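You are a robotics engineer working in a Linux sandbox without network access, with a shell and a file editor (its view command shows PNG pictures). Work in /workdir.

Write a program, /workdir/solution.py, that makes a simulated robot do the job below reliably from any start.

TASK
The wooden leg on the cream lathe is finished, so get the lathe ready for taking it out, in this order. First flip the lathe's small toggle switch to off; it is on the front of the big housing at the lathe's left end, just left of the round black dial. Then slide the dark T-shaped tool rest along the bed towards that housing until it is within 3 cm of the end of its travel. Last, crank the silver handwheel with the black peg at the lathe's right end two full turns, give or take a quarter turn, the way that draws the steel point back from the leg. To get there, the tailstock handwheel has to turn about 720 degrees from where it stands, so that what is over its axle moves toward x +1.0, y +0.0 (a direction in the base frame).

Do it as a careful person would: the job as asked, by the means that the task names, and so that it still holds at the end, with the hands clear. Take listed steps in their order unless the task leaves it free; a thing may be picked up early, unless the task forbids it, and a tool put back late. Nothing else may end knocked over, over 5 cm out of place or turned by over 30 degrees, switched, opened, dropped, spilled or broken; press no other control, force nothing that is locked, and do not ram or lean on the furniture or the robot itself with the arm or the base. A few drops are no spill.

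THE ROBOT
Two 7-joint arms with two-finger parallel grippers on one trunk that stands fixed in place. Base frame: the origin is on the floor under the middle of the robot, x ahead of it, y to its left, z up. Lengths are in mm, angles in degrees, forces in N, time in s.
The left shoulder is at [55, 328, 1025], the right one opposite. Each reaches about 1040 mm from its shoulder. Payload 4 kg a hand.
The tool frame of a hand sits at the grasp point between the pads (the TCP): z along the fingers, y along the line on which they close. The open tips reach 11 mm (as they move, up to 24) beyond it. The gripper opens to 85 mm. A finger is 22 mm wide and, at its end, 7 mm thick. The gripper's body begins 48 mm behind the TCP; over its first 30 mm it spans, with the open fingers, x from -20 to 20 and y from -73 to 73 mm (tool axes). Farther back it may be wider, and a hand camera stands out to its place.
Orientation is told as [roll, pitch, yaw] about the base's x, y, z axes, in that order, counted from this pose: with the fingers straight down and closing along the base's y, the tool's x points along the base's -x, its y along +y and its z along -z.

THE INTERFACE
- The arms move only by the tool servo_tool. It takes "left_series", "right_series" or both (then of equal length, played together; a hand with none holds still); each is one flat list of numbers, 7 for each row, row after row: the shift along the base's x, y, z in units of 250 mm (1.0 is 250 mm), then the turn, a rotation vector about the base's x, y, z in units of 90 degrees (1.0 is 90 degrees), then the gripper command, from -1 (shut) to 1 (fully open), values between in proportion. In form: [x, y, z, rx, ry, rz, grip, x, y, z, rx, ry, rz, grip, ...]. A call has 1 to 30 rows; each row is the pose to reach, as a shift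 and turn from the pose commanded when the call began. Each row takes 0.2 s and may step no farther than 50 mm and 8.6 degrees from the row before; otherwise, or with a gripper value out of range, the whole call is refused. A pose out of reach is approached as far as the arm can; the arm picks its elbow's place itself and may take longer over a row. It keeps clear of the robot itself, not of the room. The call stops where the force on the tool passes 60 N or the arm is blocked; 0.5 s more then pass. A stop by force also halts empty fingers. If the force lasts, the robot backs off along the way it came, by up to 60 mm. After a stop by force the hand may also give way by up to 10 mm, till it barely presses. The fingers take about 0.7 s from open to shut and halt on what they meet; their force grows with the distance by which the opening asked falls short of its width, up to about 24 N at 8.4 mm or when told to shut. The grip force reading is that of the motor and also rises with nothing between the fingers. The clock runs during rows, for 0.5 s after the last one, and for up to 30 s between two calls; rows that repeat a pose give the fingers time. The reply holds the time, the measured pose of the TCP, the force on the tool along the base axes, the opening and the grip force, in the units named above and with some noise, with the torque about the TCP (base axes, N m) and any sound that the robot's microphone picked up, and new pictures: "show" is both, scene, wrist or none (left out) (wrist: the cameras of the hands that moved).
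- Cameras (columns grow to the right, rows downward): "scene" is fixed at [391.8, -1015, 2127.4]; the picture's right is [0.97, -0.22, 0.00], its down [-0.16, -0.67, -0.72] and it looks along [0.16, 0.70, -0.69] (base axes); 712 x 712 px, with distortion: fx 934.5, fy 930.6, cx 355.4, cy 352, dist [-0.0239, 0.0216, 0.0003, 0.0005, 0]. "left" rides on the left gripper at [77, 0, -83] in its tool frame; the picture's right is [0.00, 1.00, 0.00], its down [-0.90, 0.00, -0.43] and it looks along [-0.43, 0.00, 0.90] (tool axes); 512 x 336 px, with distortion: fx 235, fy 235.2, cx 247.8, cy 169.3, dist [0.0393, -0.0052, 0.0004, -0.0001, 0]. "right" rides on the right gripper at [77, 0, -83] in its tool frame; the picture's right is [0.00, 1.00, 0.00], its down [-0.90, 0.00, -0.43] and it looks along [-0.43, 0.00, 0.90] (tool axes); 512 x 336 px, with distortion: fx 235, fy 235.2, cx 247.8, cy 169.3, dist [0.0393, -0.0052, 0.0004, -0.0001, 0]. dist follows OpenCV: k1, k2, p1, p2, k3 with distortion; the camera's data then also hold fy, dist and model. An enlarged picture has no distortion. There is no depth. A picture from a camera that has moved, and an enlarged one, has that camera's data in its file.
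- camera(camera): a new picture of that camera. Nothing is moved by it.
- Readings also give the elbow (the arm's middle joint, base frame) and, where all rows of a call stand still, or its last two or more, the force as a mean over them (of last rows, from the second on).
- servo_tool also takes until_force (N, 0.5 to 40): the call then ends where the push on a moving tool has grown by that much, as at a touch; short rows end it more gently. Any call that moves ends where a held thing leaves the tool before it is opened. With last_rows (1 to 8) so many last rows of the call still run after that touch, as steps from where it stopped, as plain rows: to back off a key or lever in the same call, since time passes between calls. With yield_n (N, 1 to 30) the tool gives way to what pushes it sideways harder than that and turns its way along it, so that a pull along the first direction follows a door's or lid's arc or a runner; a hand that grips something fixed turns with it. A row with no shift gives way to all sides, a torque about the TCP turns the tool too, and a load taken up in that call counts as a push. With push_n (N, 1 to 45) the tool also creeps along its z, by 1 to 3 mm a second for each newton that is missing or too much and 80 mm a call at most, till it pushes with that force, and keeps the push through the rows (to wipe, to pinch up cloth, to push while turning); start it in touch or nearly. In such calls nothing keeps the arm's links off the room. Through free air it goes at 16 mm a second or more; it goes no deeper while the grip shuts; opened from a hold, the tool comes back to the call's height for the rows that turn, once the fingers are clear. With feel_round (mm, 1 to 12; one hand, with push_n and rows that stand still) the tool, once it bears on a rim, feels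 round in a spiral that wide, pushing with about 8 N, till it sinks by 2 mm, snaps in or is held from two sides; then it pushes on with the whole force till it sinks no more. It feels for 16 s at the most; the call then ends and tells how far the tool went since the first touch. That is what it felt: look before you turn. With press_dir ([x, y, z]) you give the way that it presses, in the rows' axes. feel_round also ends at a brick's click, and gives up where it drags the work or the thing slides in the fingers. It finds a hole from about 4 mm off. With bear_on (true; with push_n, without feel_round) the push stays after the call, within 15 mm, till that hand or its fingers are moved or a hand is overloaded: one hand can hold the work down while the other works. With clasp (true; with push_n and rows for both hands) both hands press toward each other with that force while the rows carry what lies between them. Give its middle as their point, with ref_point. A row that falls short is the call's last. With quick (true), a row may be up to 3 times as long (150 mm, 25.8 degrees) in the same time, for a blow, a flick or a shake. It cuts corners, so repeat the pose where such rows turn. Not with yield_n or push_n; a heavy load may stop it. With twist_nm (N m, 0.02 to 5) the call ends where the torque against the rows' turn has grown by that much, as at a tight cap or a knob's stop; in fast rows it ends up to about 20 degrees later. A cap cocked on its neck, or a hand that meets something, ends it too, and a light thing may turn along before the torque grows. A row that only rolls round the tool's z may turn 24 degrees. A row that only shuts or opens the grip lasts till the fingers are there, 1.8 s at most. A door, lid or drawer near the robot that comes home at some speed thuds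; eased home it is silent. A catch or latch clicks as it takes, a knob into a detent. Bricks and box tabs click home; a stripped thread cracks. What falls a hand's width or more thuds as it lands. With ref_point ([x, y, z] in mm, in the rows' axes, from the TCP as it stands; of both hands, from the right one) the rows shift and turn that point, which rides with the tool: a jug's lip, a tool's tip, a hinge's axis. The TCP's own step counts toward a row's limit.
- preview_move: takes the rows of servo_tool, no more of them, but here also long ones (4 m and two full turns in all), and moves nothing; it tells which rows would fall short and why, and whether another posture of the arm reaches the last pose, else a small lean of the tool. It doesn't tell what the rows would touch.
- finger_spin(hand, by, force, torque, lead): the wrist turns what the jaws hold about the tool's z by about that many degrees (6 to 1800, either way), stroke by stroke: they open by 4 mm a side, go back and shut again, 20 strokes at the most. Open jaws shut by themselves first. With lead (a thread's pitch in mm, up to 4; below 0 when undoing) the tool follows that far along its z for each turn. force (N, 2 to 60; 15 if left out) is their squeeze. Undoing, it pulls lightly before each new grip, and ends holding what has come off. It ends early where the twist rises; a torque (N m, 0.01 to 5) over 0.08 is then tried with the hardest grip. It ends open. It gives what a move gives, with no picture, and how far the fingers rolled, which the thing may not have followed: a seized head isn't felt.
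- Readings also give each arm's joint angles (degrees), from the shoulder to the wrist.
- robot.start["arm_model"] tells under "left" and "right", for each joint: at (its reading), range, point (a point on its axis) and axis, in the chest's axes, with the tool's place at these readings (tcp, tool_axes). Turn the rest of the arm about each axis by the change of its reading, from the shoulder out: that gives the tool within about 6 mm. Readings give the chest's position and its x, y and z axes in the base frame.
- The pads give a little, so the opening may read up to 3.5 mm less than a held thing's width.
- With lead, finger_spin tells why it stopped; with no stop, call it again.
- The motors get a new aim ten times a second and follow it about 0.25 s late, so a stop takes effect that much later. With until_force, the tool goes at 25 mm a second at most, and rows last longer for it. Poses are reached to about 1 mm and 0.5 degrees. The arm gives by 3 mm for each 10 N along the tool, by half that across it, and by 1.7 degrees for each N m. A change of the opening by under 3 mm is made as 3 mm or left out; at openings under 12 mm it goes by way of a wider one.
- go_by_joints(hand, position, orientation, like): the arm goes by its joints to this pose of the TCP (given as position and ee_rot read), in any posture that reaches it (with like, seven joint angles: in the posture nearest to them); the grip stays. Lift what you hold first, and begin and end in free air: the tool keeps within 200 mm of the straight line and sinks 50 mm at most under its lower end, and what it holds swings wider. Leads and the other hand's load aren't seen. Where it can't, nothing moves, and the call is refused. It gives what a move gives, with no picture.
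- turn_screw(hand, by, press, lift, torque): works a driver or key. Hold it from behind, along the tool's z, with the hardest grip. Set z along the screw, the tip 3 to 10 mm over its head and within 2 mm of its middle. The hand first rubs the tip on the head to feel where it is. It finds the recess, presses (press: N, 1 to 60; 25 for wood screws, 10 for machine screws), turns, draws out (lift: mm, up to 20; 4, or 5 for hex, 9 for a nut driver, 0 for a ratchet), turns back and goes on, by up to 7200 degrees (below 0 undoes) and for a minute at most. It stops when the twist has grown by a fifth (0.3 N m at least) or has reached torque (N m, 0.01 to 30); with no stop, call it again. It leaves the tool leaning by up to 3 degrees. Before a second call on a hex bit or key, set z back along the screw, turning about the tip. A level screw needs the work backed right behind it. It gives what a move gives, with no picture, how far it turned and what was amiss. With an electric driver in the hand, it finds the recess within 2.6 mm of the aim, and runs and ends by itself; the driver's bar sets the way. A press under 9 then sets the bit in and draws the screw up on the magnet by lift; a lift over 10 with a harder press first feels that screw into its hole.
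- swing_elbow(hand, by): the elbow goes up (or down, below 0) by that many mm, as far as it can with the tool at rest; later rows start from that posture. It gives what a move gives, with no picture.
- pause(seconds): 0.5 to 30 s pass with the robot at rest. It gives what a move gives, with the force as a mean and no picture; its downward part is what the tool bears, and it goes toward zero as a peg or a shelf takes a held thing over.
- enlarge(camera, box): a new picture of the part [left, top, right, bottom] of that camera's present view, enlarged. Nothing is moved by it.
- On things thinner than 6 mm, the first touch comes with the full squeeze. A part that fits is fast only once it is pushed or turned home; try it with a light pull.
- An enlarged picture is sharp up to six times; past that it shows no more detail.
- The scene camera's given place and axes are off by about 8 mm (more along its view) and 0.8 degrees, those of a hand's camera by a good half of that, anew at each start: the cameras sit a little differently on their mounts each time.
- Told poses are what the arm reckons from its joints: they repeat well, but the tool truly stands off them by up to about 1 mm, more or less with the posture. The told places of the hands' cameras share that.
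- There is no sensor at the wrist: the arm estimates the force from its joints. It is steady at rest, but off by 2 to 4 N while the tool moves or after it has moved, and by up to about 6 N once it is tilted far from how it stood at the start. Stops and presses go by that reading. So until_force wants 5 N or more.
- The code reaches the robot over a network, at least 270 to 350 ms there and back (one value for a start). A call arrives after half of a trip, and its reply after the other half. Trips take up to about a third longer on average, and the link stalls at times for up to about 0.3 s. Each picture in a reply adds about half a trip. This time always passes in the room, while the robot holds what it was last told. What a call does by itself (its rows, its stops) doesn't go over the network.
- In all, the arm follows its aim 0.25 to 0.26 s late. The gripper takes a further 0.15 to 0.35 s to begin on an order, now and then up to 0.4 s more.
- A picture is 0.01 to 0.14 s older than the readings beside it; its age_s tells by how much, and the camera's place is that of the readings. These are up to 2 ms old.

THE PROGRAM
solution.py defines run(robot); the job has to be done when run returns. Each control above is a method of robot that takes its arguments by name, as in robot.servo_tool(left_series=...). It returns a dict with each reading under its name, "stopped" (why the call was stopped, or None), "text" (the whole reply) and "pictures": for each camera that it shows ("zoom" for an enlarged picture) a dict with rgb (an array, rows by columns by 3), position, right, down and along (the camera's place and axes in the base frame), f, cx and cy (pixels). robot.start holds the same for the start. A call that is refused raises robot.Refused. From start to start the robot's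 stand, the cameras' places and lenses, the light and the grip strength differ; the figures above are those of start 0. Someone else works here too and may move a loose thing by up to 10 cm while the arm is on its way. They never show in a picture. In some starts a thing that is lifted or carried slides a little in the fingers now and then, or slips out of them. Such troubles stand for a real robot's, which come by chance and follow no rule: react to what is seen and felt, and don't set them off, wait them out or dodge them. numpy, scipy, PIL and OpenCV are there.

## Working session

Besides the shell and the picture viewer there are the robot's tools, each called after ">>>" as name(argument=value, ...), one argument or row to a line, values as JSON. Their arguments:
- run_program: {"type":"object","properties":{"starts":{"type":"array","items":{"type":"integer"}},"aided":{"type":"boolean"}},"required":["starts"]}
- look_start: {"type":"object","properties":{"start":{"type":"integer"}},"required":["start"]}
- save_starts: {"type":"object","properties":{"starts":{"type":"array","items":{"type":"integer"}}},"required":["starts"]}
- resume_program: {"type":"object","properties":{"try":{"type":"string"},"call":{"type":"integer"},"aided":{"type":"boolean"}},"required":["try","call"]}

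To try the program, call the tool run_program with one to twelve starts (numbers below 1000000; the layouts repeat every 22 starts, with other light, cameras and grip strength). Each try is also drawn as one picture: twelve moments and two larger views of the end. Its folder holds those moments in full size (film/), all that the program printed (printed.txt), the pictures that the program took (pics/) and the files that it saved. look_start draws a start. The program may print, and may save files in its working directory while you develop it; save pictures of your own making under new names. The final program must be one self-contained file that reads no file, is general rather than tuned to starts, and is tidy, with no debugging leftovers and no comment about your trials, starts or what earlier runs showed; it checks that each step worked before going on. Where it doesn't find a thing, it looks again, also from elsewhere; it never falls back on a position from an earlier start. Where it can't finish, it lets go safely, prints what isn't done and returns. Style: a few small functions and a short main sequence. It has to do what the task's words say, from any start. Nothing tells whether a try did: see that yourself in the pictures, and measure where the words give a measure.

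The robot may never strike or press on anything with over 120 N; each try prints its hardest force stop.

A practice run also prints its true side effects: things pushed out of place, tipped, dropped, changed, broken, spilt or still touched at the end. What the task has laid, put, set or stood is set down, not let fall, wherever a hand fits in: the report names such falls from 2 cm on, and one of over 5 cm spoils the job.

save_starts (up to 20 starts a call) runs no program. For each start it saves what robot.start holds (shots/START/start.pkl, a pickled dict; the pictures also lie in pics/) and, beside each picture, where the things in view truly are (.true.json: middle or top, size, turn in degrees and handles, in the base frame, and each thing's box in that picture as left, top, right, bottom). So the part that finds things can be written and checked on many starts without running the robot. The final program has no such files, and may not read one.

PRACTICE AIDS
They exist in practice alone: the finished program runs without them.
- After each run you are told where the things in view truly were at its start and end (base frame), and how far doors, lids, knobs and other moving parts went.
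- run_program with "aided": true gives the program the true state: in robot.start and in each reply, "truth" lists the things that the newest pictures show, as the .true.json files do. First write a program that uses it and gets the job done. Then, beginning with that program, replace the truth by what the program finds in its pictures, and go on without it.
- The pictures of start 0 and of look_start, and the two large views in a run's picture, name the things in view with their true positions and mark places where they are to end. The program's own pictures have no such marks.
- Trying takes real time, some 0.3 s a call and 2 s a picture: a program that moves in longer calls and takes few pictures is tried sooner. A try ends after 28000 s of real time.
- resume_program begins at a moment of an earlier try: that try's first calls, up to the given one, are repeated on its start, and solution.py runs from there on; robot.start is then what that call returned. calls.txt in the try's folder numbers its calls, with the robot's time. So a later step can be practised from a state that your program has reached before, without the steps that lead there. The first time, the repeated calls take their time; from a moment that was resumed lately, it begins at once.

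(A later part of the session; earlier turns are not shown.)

View /workdir/pics/a.png

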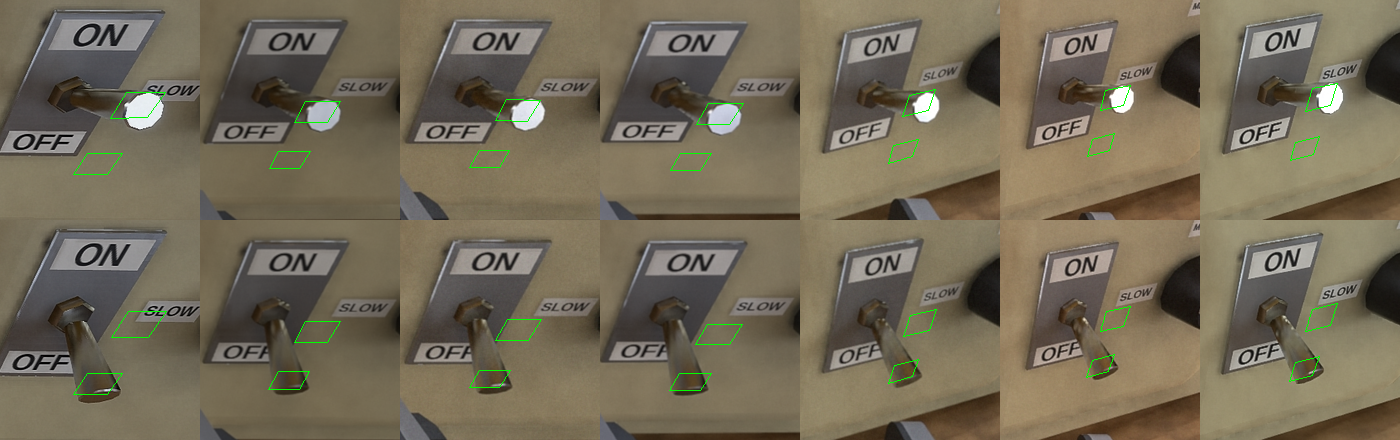

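```bash
cd /workdir; ls; ls dev runs | head -80; cat dev/vis.py
```

```text
dev
pics
runs
shots
solution.py
start0
dev:
explore1.py
explore2.py
explore3.py
kin.py
lib.py
post.py
post2.py
sheet.py
t1.py
t2.py
t3.py
t4.py
vis.py

runs:
002_start1
004_start0
005_start0
006_start0
007_start1
008_start2
008_start3
008_start4
009_start5
009_start6
009_start7
from collections import namedtuple
from itertools import product

import cv2
import numpy as np

X, Y, Z = np.eye(3)

Shape = namedtuple("Shape", "name length thickness")
DIAL = Shape("round black dial", (22, 50), (22, 50))
BAR = Shape("tool rest", (100, 260), (6, 35))
PEG = Shape("black peg", (35, 85), (9, 24))
Part = namedtuple("Part", "middle length thickness")


def project(picture, points):
    """Pixel columns and rows of points given in the base frame."""
    rays = points - picture["position"]
    depth = np.maximum(rays @ picture["along"], 1.0)
    u, v = rays @ picture["right"] / depth, rays @ picture["down"] / depth
    k1, k2 = picture.get("dist", (0.0, 0.0))[:2]
    r2 = np.minimum(u * u + v * v, 3.0)
    scale = picture["f"] * (1 + k1 * r2 + k2 * r2 * r2)
    return picture["cx"] + scale * u, picture["cy"] + scale * v


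def patch(middle, across, half_width, half_height, cell=1.0):
    """A grid of points on an upright plane; its columns run along `across`, its rows downward."""
    down, side = np.mgrid[-half_height:half_height:cell, -half_width:half_width:cell]
    return middle + side[..., None] * across - down[..., None] * Z


def sample(picture, points):
    """The picture's colours at a grid of points; black where it doesn't show them."""
    columns, rows = project(picture, points)
    return cv2.remap(picture["rgb"].astype(np.float32), columns.astype(np.float32),
                     rows.astype(np.float32), cv2.INTER_LINEAR)


def blobs(mask):
    """Left, top, width, height and area of each connected region."""
    return cv2.connectedComponentsWithStats(mask, connectivity=4)[2][1:]


def dark_bands(picture, points, shape):
    """Dark, colourless regions lying along the bed, as (left end, right end, height, contrast)."""
    colours = cv2.GaussianBlur(sample(picture, points), (0, 0), 0.8)
    red, blue = colours[..., 0], colours[..., 2]
    shade = red + 1.5 * np.maximum(red - blue, 0)
    found = []
    for level in np.median(shade[shade > 0]) * np.geomspace(0.15, 0.9, 14):
        mask = cv2.morphologyEx(np.uint8(shade < level), cv2.MORPH_CLOSE, np.ones((3, 3)))
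        mask = cv2.morphologyEx(mask, cv2.MORPH_OPEN, np.ones((3, shape.length[0] * 6 // 10 | 1)))
        for left, top, width, height, area in blobs(mask):
            if min(left, top) < 5 or area < 0.6 * width * height or width > 2 * shape.length[1]:
                continue
            inner = shade[top:top + height, left:left + width]
            outer = shade[top - 5:top + height + 5, left - 5:left + width + 5]
            around = (outer.sum() - inner.sum()) / (outer.size - inner.size)
            inside = np.median(inner)
            ends = points[top, [left, left + width - 1]] - Z * (height - 1) / 2
            found.append((*ends, height, (around - inside) / (around + inside)))
    return found


def triangulate(pictures, bands):
    """The part that two bands would be, seen from two heights, and how far their ends disagree."""
    eyes = np.array([picture["position"] for picture in pictures])
    rays = np.array([band[:2] for band in bands]) - eyes[:, None]
    scales = np.linalg.lstsq(np.column_stack([rays[0, 0], -rays[1, 0]])[::2], (eyes[1] - eyes[0])[::2], rcond=None)[0]
    ends = eyes[:, None] + rays * scales[:, None, None]
    facing = rays[:, 0, 0] / np.hypot(rays[:, 0, 0], rays[:, 0, 2])
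    thickness = np.mean([band[2] for band in bands] * scales * facing)
    length = np.mean(ends[:, 0, 1] - ends[:, 1, 1])
    return Part(ends.mean(axis=(0, 1)), length, thickness), np.abs(ends[0] - ends[1]).max()


def find_part(pictures, near, shape, reach):
    """The dark part of this shape that both pictures show within reach of a point, or None."""
    points = patch(near, -Y, reach + shape.length[1], 200)
    matches = []
    for bands in product(*(dark_bands(picture, points, shape) for picture in pictures)):
        part, misfit = triangulate(pictures, bands)
        if (misfit < 6 and np.linalg.norm(part.middle - near) < reach
                and shape.length[0] < part.length < shape.length[1]
                and shape.thickness[0] < part.thickness < shape.thickness[1]):
            matches.append((min(band[3] for band in bands), part))
    if not matches:
        return None
    find_part.all = matches
    middles = np.array([part.middle for _, part in matches])
    close = np.linalg.norm(middles[:, None] - middles, axis=2) < 8
    votes = close @ np.array([contrast for contrast, _ in matches]) ** 2
    agreeing = [part for (_, part), agrees in zip(matches, close[votes.argmax()]) if agrees]
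    return Part(*(np.median(values, axis=0) for values in zip(*agreeing)))


def edge_strength(pictures, points, steps):
    """For each row of outline points, how much the colour changes over the small steps across it."""
    changes = [sample(picture, points + steps) - sample(picture, points - steps) for picture in pictures]
    return np.sqrt(np.linalg.norm(changes, axis=-1)).mean(axis=(0, 2))


def best_fit(score, guess, spans, step):
    """The parameters within the spans round a guess that score best: a coarse search, then a fine one."""
    for _ in range(2):
        offsets = np.array(list(product(*(np.arange(-span, span + 1e-6, step) for span in spans))))
        scores = np.concatenate([score(guess + chunk) for chunk in np.array_split(offsets, 20)])
        guess = guess + offsets[scores.argmax()]
        spans, step = np.minimum(spans, step), step / 4
    return guess, scores.max()


def pad_outline():
    """Points on the edges of the open finger pads and steps across them, in the tool frame."""
    edges = [((11, 43.5, -25), (11, 43.5, 6), Y), ((11, 49.5, -25), (11, 49.5, 6), Y),
             ((11, 44, -26.5), (11, 49, -26.5), Z), ((11, 44, 7.5), (11, 48, 7.5), Z),
             ((-6, 42.5, 11), (6, 42.5, 11), 2 * Z), ((-11, 42.5, -22), (-11, 42.5, 4), 2 * X)]
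    points = np.concatenate([np.linspace(start, end, 8) for start, end, _ in edges])
    steps = np.repeat([step for _, _, step in edges], 8, axis=0)
    return np.vstack([points, points * (1, -1, 1)]), np.vstack([steps, steps])


def mount_error(picture, place, axes):
    """How far from their true place the camera sees its own finger pads, in the tool frame."""
    points, steps = pad_outline()
    return best_fit(lambda shifts: edge_strength([picture], place + (points + shifts[:, None]) @ axes.T, steps @ axes.T),
                    np.zeros(3), (14, 14, 22), 1.25)


def find_plate(pictures, dial):
    along = np.linspace(-1, 1, 16)[:, None]
    outline = np.vstack([along * Y + Z, along * Y - Z, along * Z + Y, along * Z - Y]) * (0, 15, 28)
    steps = np.repeat([Z, Z, Y, Y], len(along), axis=0)
    return best_fit(lambda middles: edge_strength(pictures, middles[:, None] + outline, steps),
                    dial + (10, 70, 0), (18, 36, 18), 1.5)


def lever_marks(picture, plate):
    tips = [plate - 27 * X + side * 12 * Z for side in (1, -1)]
    return [sample(picture, patch(tip, -Y, 6, 5, 0.5)).std(axis=(0, 1)).mean() for tip in tips]


def find_hub(picture, peg):
    turn = np.linspace(0, 2 * np.pi, 64, endpoint=False)[:, None]
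    ring = np.sin(turn) * X + np.cos(turn) * Z
    root = peg.middle + Y * peg.length / 2
    def score(fits):
        s = edge_strength([picture], root + fits[:, None, :3] + fits[:, None, 3:] * ring, 1.5 * ring)
        find_hub.log.append(np.c_[fits, s])
        return s
    find_hub.log = []
    fit, strength = best_fit(score, np.array([0.0, 0, 0, 48]), (46, 0, 46, 14), 2.0)
    return root + fit[:3], fit[3], strength
```

```bash
cd /workdir; cat dev/lib.py; cat dev/explore3.py; cat dev/t4.py; cat dev/t3.py
```

```text
import numpy as np, cv2, pickle
from scipy.spatial.transform import Rotation as Rot
np.set_printoptions(suppress=True,precision=1,linewidth=200)
R0=np.diag([-1.,1,-1])
def unit(v):
    v=np.asarray(v,float); return v/np.linalg.norm(v)
def frame(z,x):
    z=unit(z); x=unit(np.asarray(x,float)-z*(np.asarray(x,float)@z))
    return np.column_stack([x,np.cross(z,x),z])
def fw(pitch,yaw=0):
    p,y=np.radians([pitch,yaw]); return np.array([np.cos(p)*np.cos(y),np.cos(p)*np.sin(y),-np.sin(p)])
UP=np.array([0,0,1.])
class Arm:
    def __init__(s,robot,name):
        s.robot,s.name=robot,name; s.grip=float(np.clip(robot.start[name+'_width']/42.5-1,-1,1)); s.sync(robot.start)
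    def sync(s,r):
        s.last=r
        s.p=np.array(r[s.name+'_position'],float)
        s.R=Rot.from_euler('xyz',r[s.name+'_ee_rot'],degrees=True).as_matrix()@R0
    def rows(s,poses,grip=None,**kw):
        if grip is not None: s.grip=grip
        for i in range(0,len(poses),30):
            ch=poses[i:i+30]; flat=[]
            for p,R in ch:
                flat+=[*((p-s.p)/250),*(Rot.from_matrix(R@s.R.T).as_rotvec()/(np.pi/2)),s.grip]
            r=s.robot.servo_tool(**{s.name+'_series':[float(v) for v in flat]},**kw)
            s.last=r
            if r['stopped'] or np.linalg.norm(np.array(r[s.name+'_position'])-ch[-1][0])>25:
                s.sync(r); break
            s.p,s.R=np.array(ch[-1][0],float),ch[-1][1]
        return r
    def go(s,p=None,R=None,step=35,grip=None,hold=0,**kw):
        p=s.p if p is None else np.array(p,float); R=s.R if R is None else R
        rv=Rot.from_matrix(R@s.R.T).as_rotvec()
        n=int(max(1,np.ceil(np.linalg.norm(p-s.p)/step),np.ceil(np.degrees(np.linalg.norm(rv))/8)))
        poses=[(s.p+(p-s.p)*k/n,Rot.from_rotvec(rv*k/n).as_matrix()@s.R) for k in range(1,n+1)]
        sh=np.array([55,328 if s.name=='left' else -328,1025.])
        def lift(p,R):
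            w=p-310*R[:,2]-sh
            return p+UP*max(0,np.sqrt(max(0,265**2-w[0]**2-w[1]**2))-w[2]) if w@w<265**2 else p
        poses=[(lift(p,R),R) for p,R in poses]
        return s.rows(poses+[poses[-1]]*hold,grip,**kw)
    def tell(s,tag=''):
        r=s.last;n=s.name
        print(tag,n,'t',r['time'],'pos',r[n+'_position'],'cmd',s.p,'F',r[n+'_wrist_force'],'M',r[n+'_moment'],'w',r[n+'_width'],'q',r[n+'_joint angles'],'stop',r['stopped'])
def keep(tag,pic):
    pickle.dump(pic,open(tag+'.pkl','wb'))
LIKE=[-70,30,-60,135,10,-30,20]
def joints(a,p,R,like=LIKE):
    r=a.robot.go_by_joints(hand=a.name,position=[float(v) for v in p],orientation=[float(v) for v in Rot.from_matrix(R@R0.T).as_euler('xyz',degrees=True)],like=like)
    a.sync(r); return r
def tr(r,name):
    t=r.get('truth'); t=t['things'] if isinstance(t,dict) else t
    for x in t or []:
        if x['name']==name: return x
def extra(r):
    return [l for l in r['text'].split('\n') if not l.startswith(('left_','right_','time','chest'))]
def snap(a,tag):
    r=a.robot.camera(camera=a.name); p=r['pictures'][a.name]; p['truth']=r.get('truth'); p['tcp']=a.p; p['R']=a.R; keep(tag,p); return r
CAM=np.array([77,0,-83.])
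def view(a,tag,target,el,az,d,R,zoom):
    cam=target-d*fw(el,az)
    a.go(cam-R@CAM,R,step=30); 
    if np.linalg.norm(a.p-a.last[a.name+'_position'])>3: a.tell('short '+tag); a.sync(a.last)
    if zoom:
        t=a.R.T@(target-a.p)-CAM
        dep=t@[-.43,0,.903]; u=247.8+235*t[1]/dep; v=169.3+235*(t@[-.903,0,-.43])/dep
        w,h=256/zoom,168/zoom; u=np.clip(u,w,512-w); v=np.clip(v,h,336-h)
        r=a.robot.enlarge(camera=a.name,box=[int(u-w),int(v-h),int(u+w),int(v+h)]); p=r['pictures']['zoom']
    else:
        r=a.robot.camera(camera=a.name); p=r['pictures'][a.name]
    p['tcp']=a.p; p['R']=a.R; keep(tag,p); Q(a,tag)


def Q(a,tag): print(tag,np.round(a.p).astype(int),np.round(a.last[a.name+'_joint angles']).astype(int))
def run(robot):
    rng=np.random.default_rng(); j=lambda: rng.uniform(-6,6,3)
    L,Rr=Arm(robot,'left'),Arm(robot,'right')
    sw=np.array(tr(robot.start,'lathe switch')['pivot']); post=sw+[4,-560,-20]; hub=sw+[89,-910,50]
    keep('truth',dict(sw=sw,post=post,hub=hub))
    R=frame(fw(12,-20),UP)
    joints(L,[500,530,1140],R,like=[-70,45,-45,120,60,-45,-20]); Q(L,'in')
    T=np.array([700,480,1040.])
    view(L,'dial_c0',T,38,-20,350,R,0); view(L,'dial_c1',T,18,-20,270,R,0)
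    T=sw+[0,-15,0]+j()
    view(L,'sw_f1',T,30,-45,225,R,2); view(L,'sw_f0',T,35,-5,175,R,2); 
    L.go(sw+[-80,20,40],R,grip=-1,hold=3)
    L.go(sw+[-13,0,36]-23*R[:,2],step=15)
    r=L.go(L.p+[0,0,-40],step=4,until_force=7); print('flip',np.array(r['left_position'])-sw,r['left_wrist_force'],'click' in r['text'])
    L.go(L.p+[0,0,6]); L.go(L.p+[-50,0,10])
    L.grip=1
    view(L,'sw_a1',T,30,-45,225,R,2)
    L.go([540,400,1080],frame(fw(15,-45),UP)); Q(L,'via')
    L.go([540,50,1080]); Q(L,'via')
    R=frame(fw(15,-10),UP); T=np.array([700,sw[1]-70-450,1040.])
    view(L,'bar_c0',T,38,-10,350,R,0); view(L,'bar_c1',T,18,-10,270,R,0)
    T=post+[5,0,45]+j()
    view(L,'bar_f0',T,45,0,240,R,1.5); view(L,'bar_f1',T,22,0,210,R,1.5)
    L.go(post-90*R[:,2],R); L.go(post,step=15); L.go(grip=-1); Q(L,'grip')
    for k in range(3):
        r=L.go(L.p+[0,150,0],step=5,until_force=25)
        if r['stopped']: break
    Q(L,'slide')
    L.go(grip=1); L.go(L.p-70*R[:,2])
    T=T+[0,300,0]; R=frame(fw(15,-40),UP)
    view(L,'bar_a1',T,22,-35,230,R,1.5); view(L,'bar_a0',T,45,-35,250,R,1.5); 
    R=frame(fw(12,20),UP)
    joints(Rr,[500,-530,1140],R,like=[-70,45,-45,120,60,-45,-20]); Q(Rr,'in')
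    T=np.array([700,-480,1040.])
    view(Rr,'peg_c0',T,42,20,350,R,0); view(Rr,'peg_c1',T,24,20,290,R,0)
    R=frame(fw(10,25),UP); T=hub+[0,-30,20]+j()
    view(Rr,'peg_f0',T,40,5,220,R,1.7); view(Rr,'peg_f1',T,14,5,200,R,1.7); view(Rr,'peg_f2',T,20,55,220,R,1.7)
    R=frame(fw(0,15),[0,-1,0])
    Rr.go(hub+[-100,-70,32],R); Q(Rr,'pre')
import glob,pickle,sys,time,os
from vis import *
np.set_printoptions(suppress=True,precision=1,linewidth=200)
ld=lambda d,n: pickle.load(open(f'{d}/{n}.pkl','rb'))
tiles=[]
def mark(p,pl):
    im=p['rgb'].copy()
    for side in (1,-1):
        g=patch(pl-27*X+side*12*Z,-Y,6,5,.5); q=np.stack(project(p,g[[0,0,-1,-1],[0,-1,-1,0]]),1); cv2.polylines(im,[np.int32(q)],True,(0,255,0))
    u,v=map(int,project(p,pl)); return np.pad(im,((100,100),(100,100),(0,0)))[v+10:v+230,u+30:u+230]
out={k:[] for k in 'dial plate bar peg hub'.split()}
for d in sorted(glob.glob('/workdir/runs/0*')):
    if not os.path.exists(f'{d}/dial_c0.pkl'): continue
    T=ld(d,'truth')
    def get(tags,cal):
        P=[ld(d,t) for t in tags]
        for p in P: p['position']=p['position']-p['R']@cal
        return P
    p=ld(d,'dial_c0'); cal=mount_error(p,p['tcp'],p['R'])[0]
    dial=find_part(get(['dial_c0','dial_c1'],cal),np.array([700,480,1040.]),DIAL,300)
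    out['dial'].append((d[-10:],dial.middle-T['sw']-[-7,-70,0]))
    P=get(['sw_f0','sw_f1'],cal); t=time.time(); pl,st=find_plate(P,dial.middle); t=time.time()-t; null=find_plate(P,dial.middle+[0,-100,40])[1]; A=get(['sw_a1'],cal)[0]; tiles+=[mark(P[1],pl),mark(A,pl)]
    out['plate'].append((d[-10:],pl-T['sw'],'%.1f null %.1f'%(st,null),'%.1fs'%t,np.array(lever_marks(P[1],pl)),np.array(lever_marks(A,pl))))
    bar=find_part(get(['bar_f0','bar_f1'],cal),T['post']+[0,0,45],BAR,60); out['bar'].append((d[-10:],bar.middle-T['post']))
    if not os.path.exists(f'{d}/peg_c0.pkl') or '007' in d: continue
    p=ld(d,'peg_c0'); cal=mount_error(p,p['tcp'],p['R'])[0]
    P=get(['peg_f0','peg_f1','peg_f2'],cal); peg=find_part(P[:2],T['hub']+[0,-40,32],PEG,60); out['peg'].append((d[-10:],peg.middle-T['hub']))
    t=time.time(); hub,r,st=find_hub(P[2],peg); g=np.vstack(find_hub.log); b=g[g[:,4].argmax()]; s2=g[np.linalg.norm(g[:,:3]-b[:3],axis=1)>6]; s2=s2[s2[:,4].argmax()]
    out['hub'].append((d[-10:],hub-T['hub'],r,'%.1f'%st,'rel',peg.middle-hub,'second',s2,'%.1fs'%(time.time()-t)))
for k,v in out.items():
    print(k)
    for l in v: print('   ',*l)
cv2.imwrite('/workdir/pics/a.png',np.vstack([np.hstack(tiles[::2]),np.hstack(tiles[1::2])])[...,::-1])
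import pickle,numpy as np,cv2,time,glob,os
from vis import *
from scipy.spatial.transform import Rotation as Rot
np.set_printoptions(suppress=True,precision=1,linewidth=200)
R0=np.diag([-1.,1,-1])
tiles=[];E=[]
for s in range(24):
  for h in ('left','right'):
    d=pickle.load(open(f'/workdir/shots/{s}/start.pkl','rb')); p=d['pictures'][h]
    R=Rot.from_euler('xyz',d[h+'_ee_rot'],degrees=True).as_matrix()@R0; t=np.array(d[h+'_position'])
    t0=time.time(); e,sc=mount_error(p,t,R); E.append(np.r_[e,sc])
    if s<4:
        im=cv2.resize(np.uint8(255*(p['rgb']/255.)**.7)[190:336,70:440],None,fx=2.7,fy=2.7,interpolation=cv2.INTER_CUBIC)
        for u,v in zip(*project(p,t+(pad_outline()[0]+e)@R.T)): cv2.circle(im,(int((u-70+.5)*2.7),int((v-190+.5)*2.7)),1,(0,255,0),-1)
        tiles.append(im)
E=np.array(E); print(E.T); print(E.mean(0),E.std(0),time.time()-t0)
cv2.imwrite('/workdir/pics/a.png',np.vstack([np.hstack(tiles[i:i+2]) for i in (0,4,6)])[...,::-1])
for d in sorted(glob.glob('/workdir/runs/0*')):
  for tags in (['dial_c0','dial_c1','bar_c0','bar_c1'],['peg_c0','peg_c1']):
    P=[pickle.load(open(f'{d}/{t}.pkl','rb')) for t in tags if os.path.exists(f'{d}/{t}.pkl')]
    if P: print(d[-10:],*[np.r_[mount_error(p,p['tcp'],p['R'])] for p in P])
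```

```bash
cd /workdir/dev; python3 t4.py; ls ../runs/009_start5 ../runs/009_start5/pics; cat ../runs/009_start5/printed.txt; cat sheet.py; nproc
```

```text
dial
    007_start1 [-4.3 -3.1  2.7]
    008_start2 [ 0.6  1.4 -0.3]
    008_start3 [ 6.6  0.9 -5.1]
    008_start4 [-0.9  1.9  0.7]
    009_start5 [ 0.1  0.9 -0.7]
    009_start6 [-0.6  1.9  1.6]
    009_start7 [0.9 1.3 1.2]
plate
    007_start1 [-0.2 -1.6  0.5] 7.1 null 3.6 0.8s [69.8  1.4] [18.4 25.2]
    008_start2 [ 0.6 -0.1 -0.3] 6.9 null 3.6 0.8s [53.5  0.9] [ 3.9 14.8]
    008_start3 [2.1 0.9 0.1] 7.0 null 5.4 0.8s [74.9  2.2] [ 9.  20.1]
    008_start4 [0.2 1.2 1.1] 7.2 null 3.7 0.8s [54.2  1.3] [ 3.6 17.5]
    009_start5 [0.4 0.6 0. ] 7.3 null 6.1 0.8s [77.2  1.7] [ 5.6 16.6]
    009_start6 [0.5 0.4 0.8] 7.7 null 5.5 0.8s [74.1  1.8] [ 3.4 19.1]
    009_start7 [1.3 0.9 0.8] 7.8 null 5.9 0.8s [72.4  2.1] [ 7.1 24.4]
bar
    007_start1 [-6.5 -1.7 51.4]
    008_start2 [-7.1 -0.2 51.3]
    008_start3 [-6.6  1.4 52.9]
    008_start4 [-7.   1.8 52.1]
    009_start5 [-5.7  0.1 52.1]
    009_start6 [-7.2  0.4 53. ]
    009_start7 [-5.2  1.2 52.5]
peg
    008_start2 [ -1.7 -35.6  32. ]
    008_start3 [ -2.4 -35.9  31.6]
    008_start4 [  0.9 -36.7  30.5]
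    009_start6 [ -0.9 -33.5  30.4]
    009_start7 [ -0.9 -34.   31.7]
hub
    008_start2 [ 4.3 -9.7  1. ] 45.0 8.2 rel [ -6.  -25.9  31. ] second [  0.   0. -26.  38.   7.] 0.5s
    008_start3 [  3.6 -10.5   0.6] 44.5 7.8 rel [ -6.  -25.4  31. ] second [ -6.    0.  -22.   40.    6.9] 0.5s
    008_start4 [  5.9 -10.8  -1. ] 45.0 7.8 rel [ -5.  -25.8  31.5] second [ -4.    0.  -24.   34.    6.9] 0.5s
    009_start6 [ 3.1 -7.6 -1.6] 45.0 8.1 rel [ -4.  -25.9  32. ] second [ -8.    0.  -24.   42.    7.1] 0.5s
    009_start7 [ 2.1 -8.5 -0.8] 44.5 7.7 rel [ -3.  -25.5  32.5] second [ -4.    0.  -24.   34.    6.5] 0.5s
../runs/009_start5:
bar_c0.pkl
bar_c1.pkl
bar_f0.pkl
bar_f1.pkl
calls.txt
dial_c0.pkl
dial_c1.pkl
film
film.png
pics
printed.txt
solution.py
sw_a1.pkl
sw_f0.pkl
sw_f1.pkl
truth.pkl

../runs/009_start5/pics:
000_left.json
000_left.png
000_right.json
000_right.png
000_scene.json
000_scene.png
004_left.json
004_left.png
006_left.json
006_left.png
009_zoom.json
009_zoom.png
011_zoom.json
011_zoom.png
020_zoom.json
020_zoom.png
025_left.json
025_left.png
028_left.json
028_left.png
030_zoom.json
030_zoom.png
032_zoom.json
032_zoom.png
in [ 500  530 1140] [-71  17 -10 118  95 -74 -46]
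dial_c0 [ 502  552 1163] [-71  17  -9 113  97 -75 -52]
dial_c1 [ 520  546 1031] [-69  34 -11 121  89 -70 -26]
sw_f1 [ 590  606 1024] [-64  41 -11 104  90 -66 -36]
sw_f0 [ 585  481 1012] [-58  36 -15 124  73 -62 -17]
flip [-34.3   6.9  13.7] [-2.1, -4.5, -4.7] True
sw_a1 [ 590  606 1024] [-65  41 -11 104  90 -66 -36]
via [ 540  400 1080] [-58  27 -16 114 104 -72 -42]
via [ 540   50 1080] [-12  19 -32 132  33 -42  -8]
bar_c0 [ 488   27 1160] [ 33   8 -32 124 -76 -56  52]
bar_c1 [ 506   24 1028] [ 37  29 -28 133 -57 -73  26]
bar_f0 [ 555  -55 1098] [ 39  27 -27 112 -67 -62  47]
bar_f1 [ 530  -55 1007] [ 43  38 -26 119 -60 -74  31]
grip [665 -50 980] [ 33  46 -20 105 -47 -61  34]
slide [665 250 979] [ -8  37 -17 132   3 -62  10]
Traceback (most recent call last):
  File "solution.py", line 104, in run
    L.go(grip=1); L.go(L.p-70*R[:,2])
                  ~~~~^^^^^^^^^^^^^^^
  File "solution.py", line 42, in go
    return s.rows(poses+[poses[-1]]*hold,grip,**kw)
           ~~~~~~^^^^^^^^^^^^^^^^^^^^^^^^^^^^^^^^^^
  File "solution.py", line 26, in rows
    r=s.robot.servo_tool(**{s.name+'_series':[float(v) for v in flat]},**kw)
Refused: row 2 steps farther than a row can; nothing moved
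import sys,pickle,numpy as np
from PIL import Image,ImageDraw
def sheet(files,out,cols=3,scale=1):
    ims=[]
    for f in files:
        im=Image.fromarray(pickle.load(open(f,'rb'))['rgb']) if f.endswith('pkl') else Image.open(f).convert('RGB')
        im=im.resize((int(im.width*scale),int(im.height*scale)),Image.LANCZOS); ImageDraw.Draw(im).text((3,3),'/'.join(f.split('/')[-3:]),fill=(0,255,0)); ims.append(im)
    w=max(i.width for i in ims);h=max(i.height for i in ims)
    W=Image.new('RGB',(w*cols,h*((len(ims)+cols-1)//cols)))
    for i,im in enumerate(ims): W.paste(im,(i%cols*w,i//cols*h))
    W.save(out)
if __name__=='__main__':
    sheet(sys.argv[4:],sys.argv[1],int(sys.argv[2]),float(sys.argv[3]))
2
```

View /workdir/start0/pics/000_scene.png

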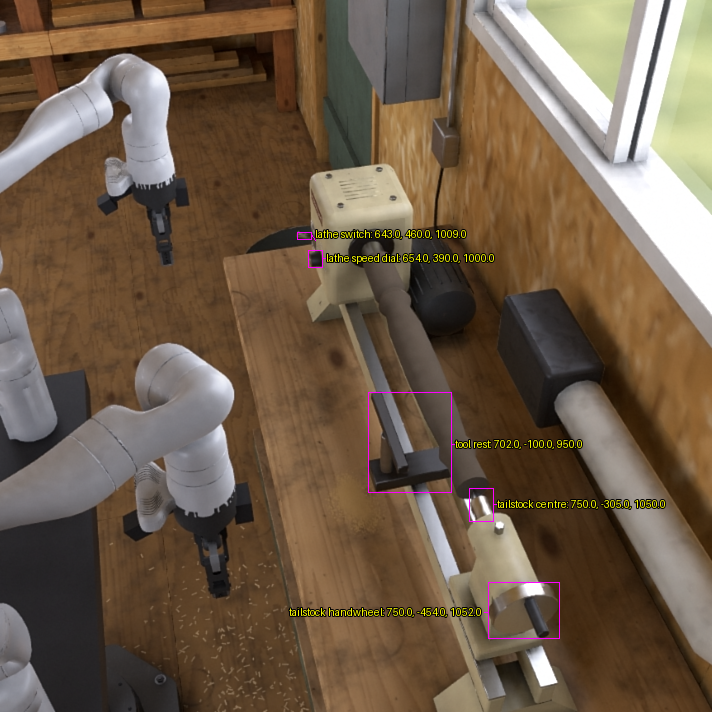

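```bash
cd /workdir/dev; python3 sheet.py ../pics/b.png 3 0.9 ../runs/008_start2/peg_f{0,1,2}.pkl ../runs/009_start6/peg_f{0,1,2}.pkl ../runs/009_start7/sw_{f0,f1,a1}.pkl ../runs/009_start7/bar_{c0,f0,f1}.pkl; python3 -c "
import pickle;p=pickle.load(open('/workdir/runs/009_start7/peg_f2.pkl','rb'));print({k:(v.shape if k=='rgb' else v) for k,v in p.items()})"
```

```text
{'position': array([ 625.2, -545.1, 1143.5]), 'right': array([ 0.4237, -0.9058,  0.0056]), 'down': array([-0.5227, -0.2496, -0.8152]), 'along': array([ 0.7398,  0.3425, -0.5793]), 'f': 400.6, 'cx': 414.5, 'cy': 255.1, 'age_s': 0.073, 'rgb': (333, 512, 3), 'tcp': array([ 687.62006985, -516.09007423, 1053.99578273]), 'R': array([[ 1.57378696e-01,  4.22618262e-01,  8.92538935e-01],
       [ 7.33868910e-02, -9.06307787e-01,  4.16197741e-01],
       [ 9.84807753e-01, -2.45209702e-18, -1.73648178e-01]])}
```

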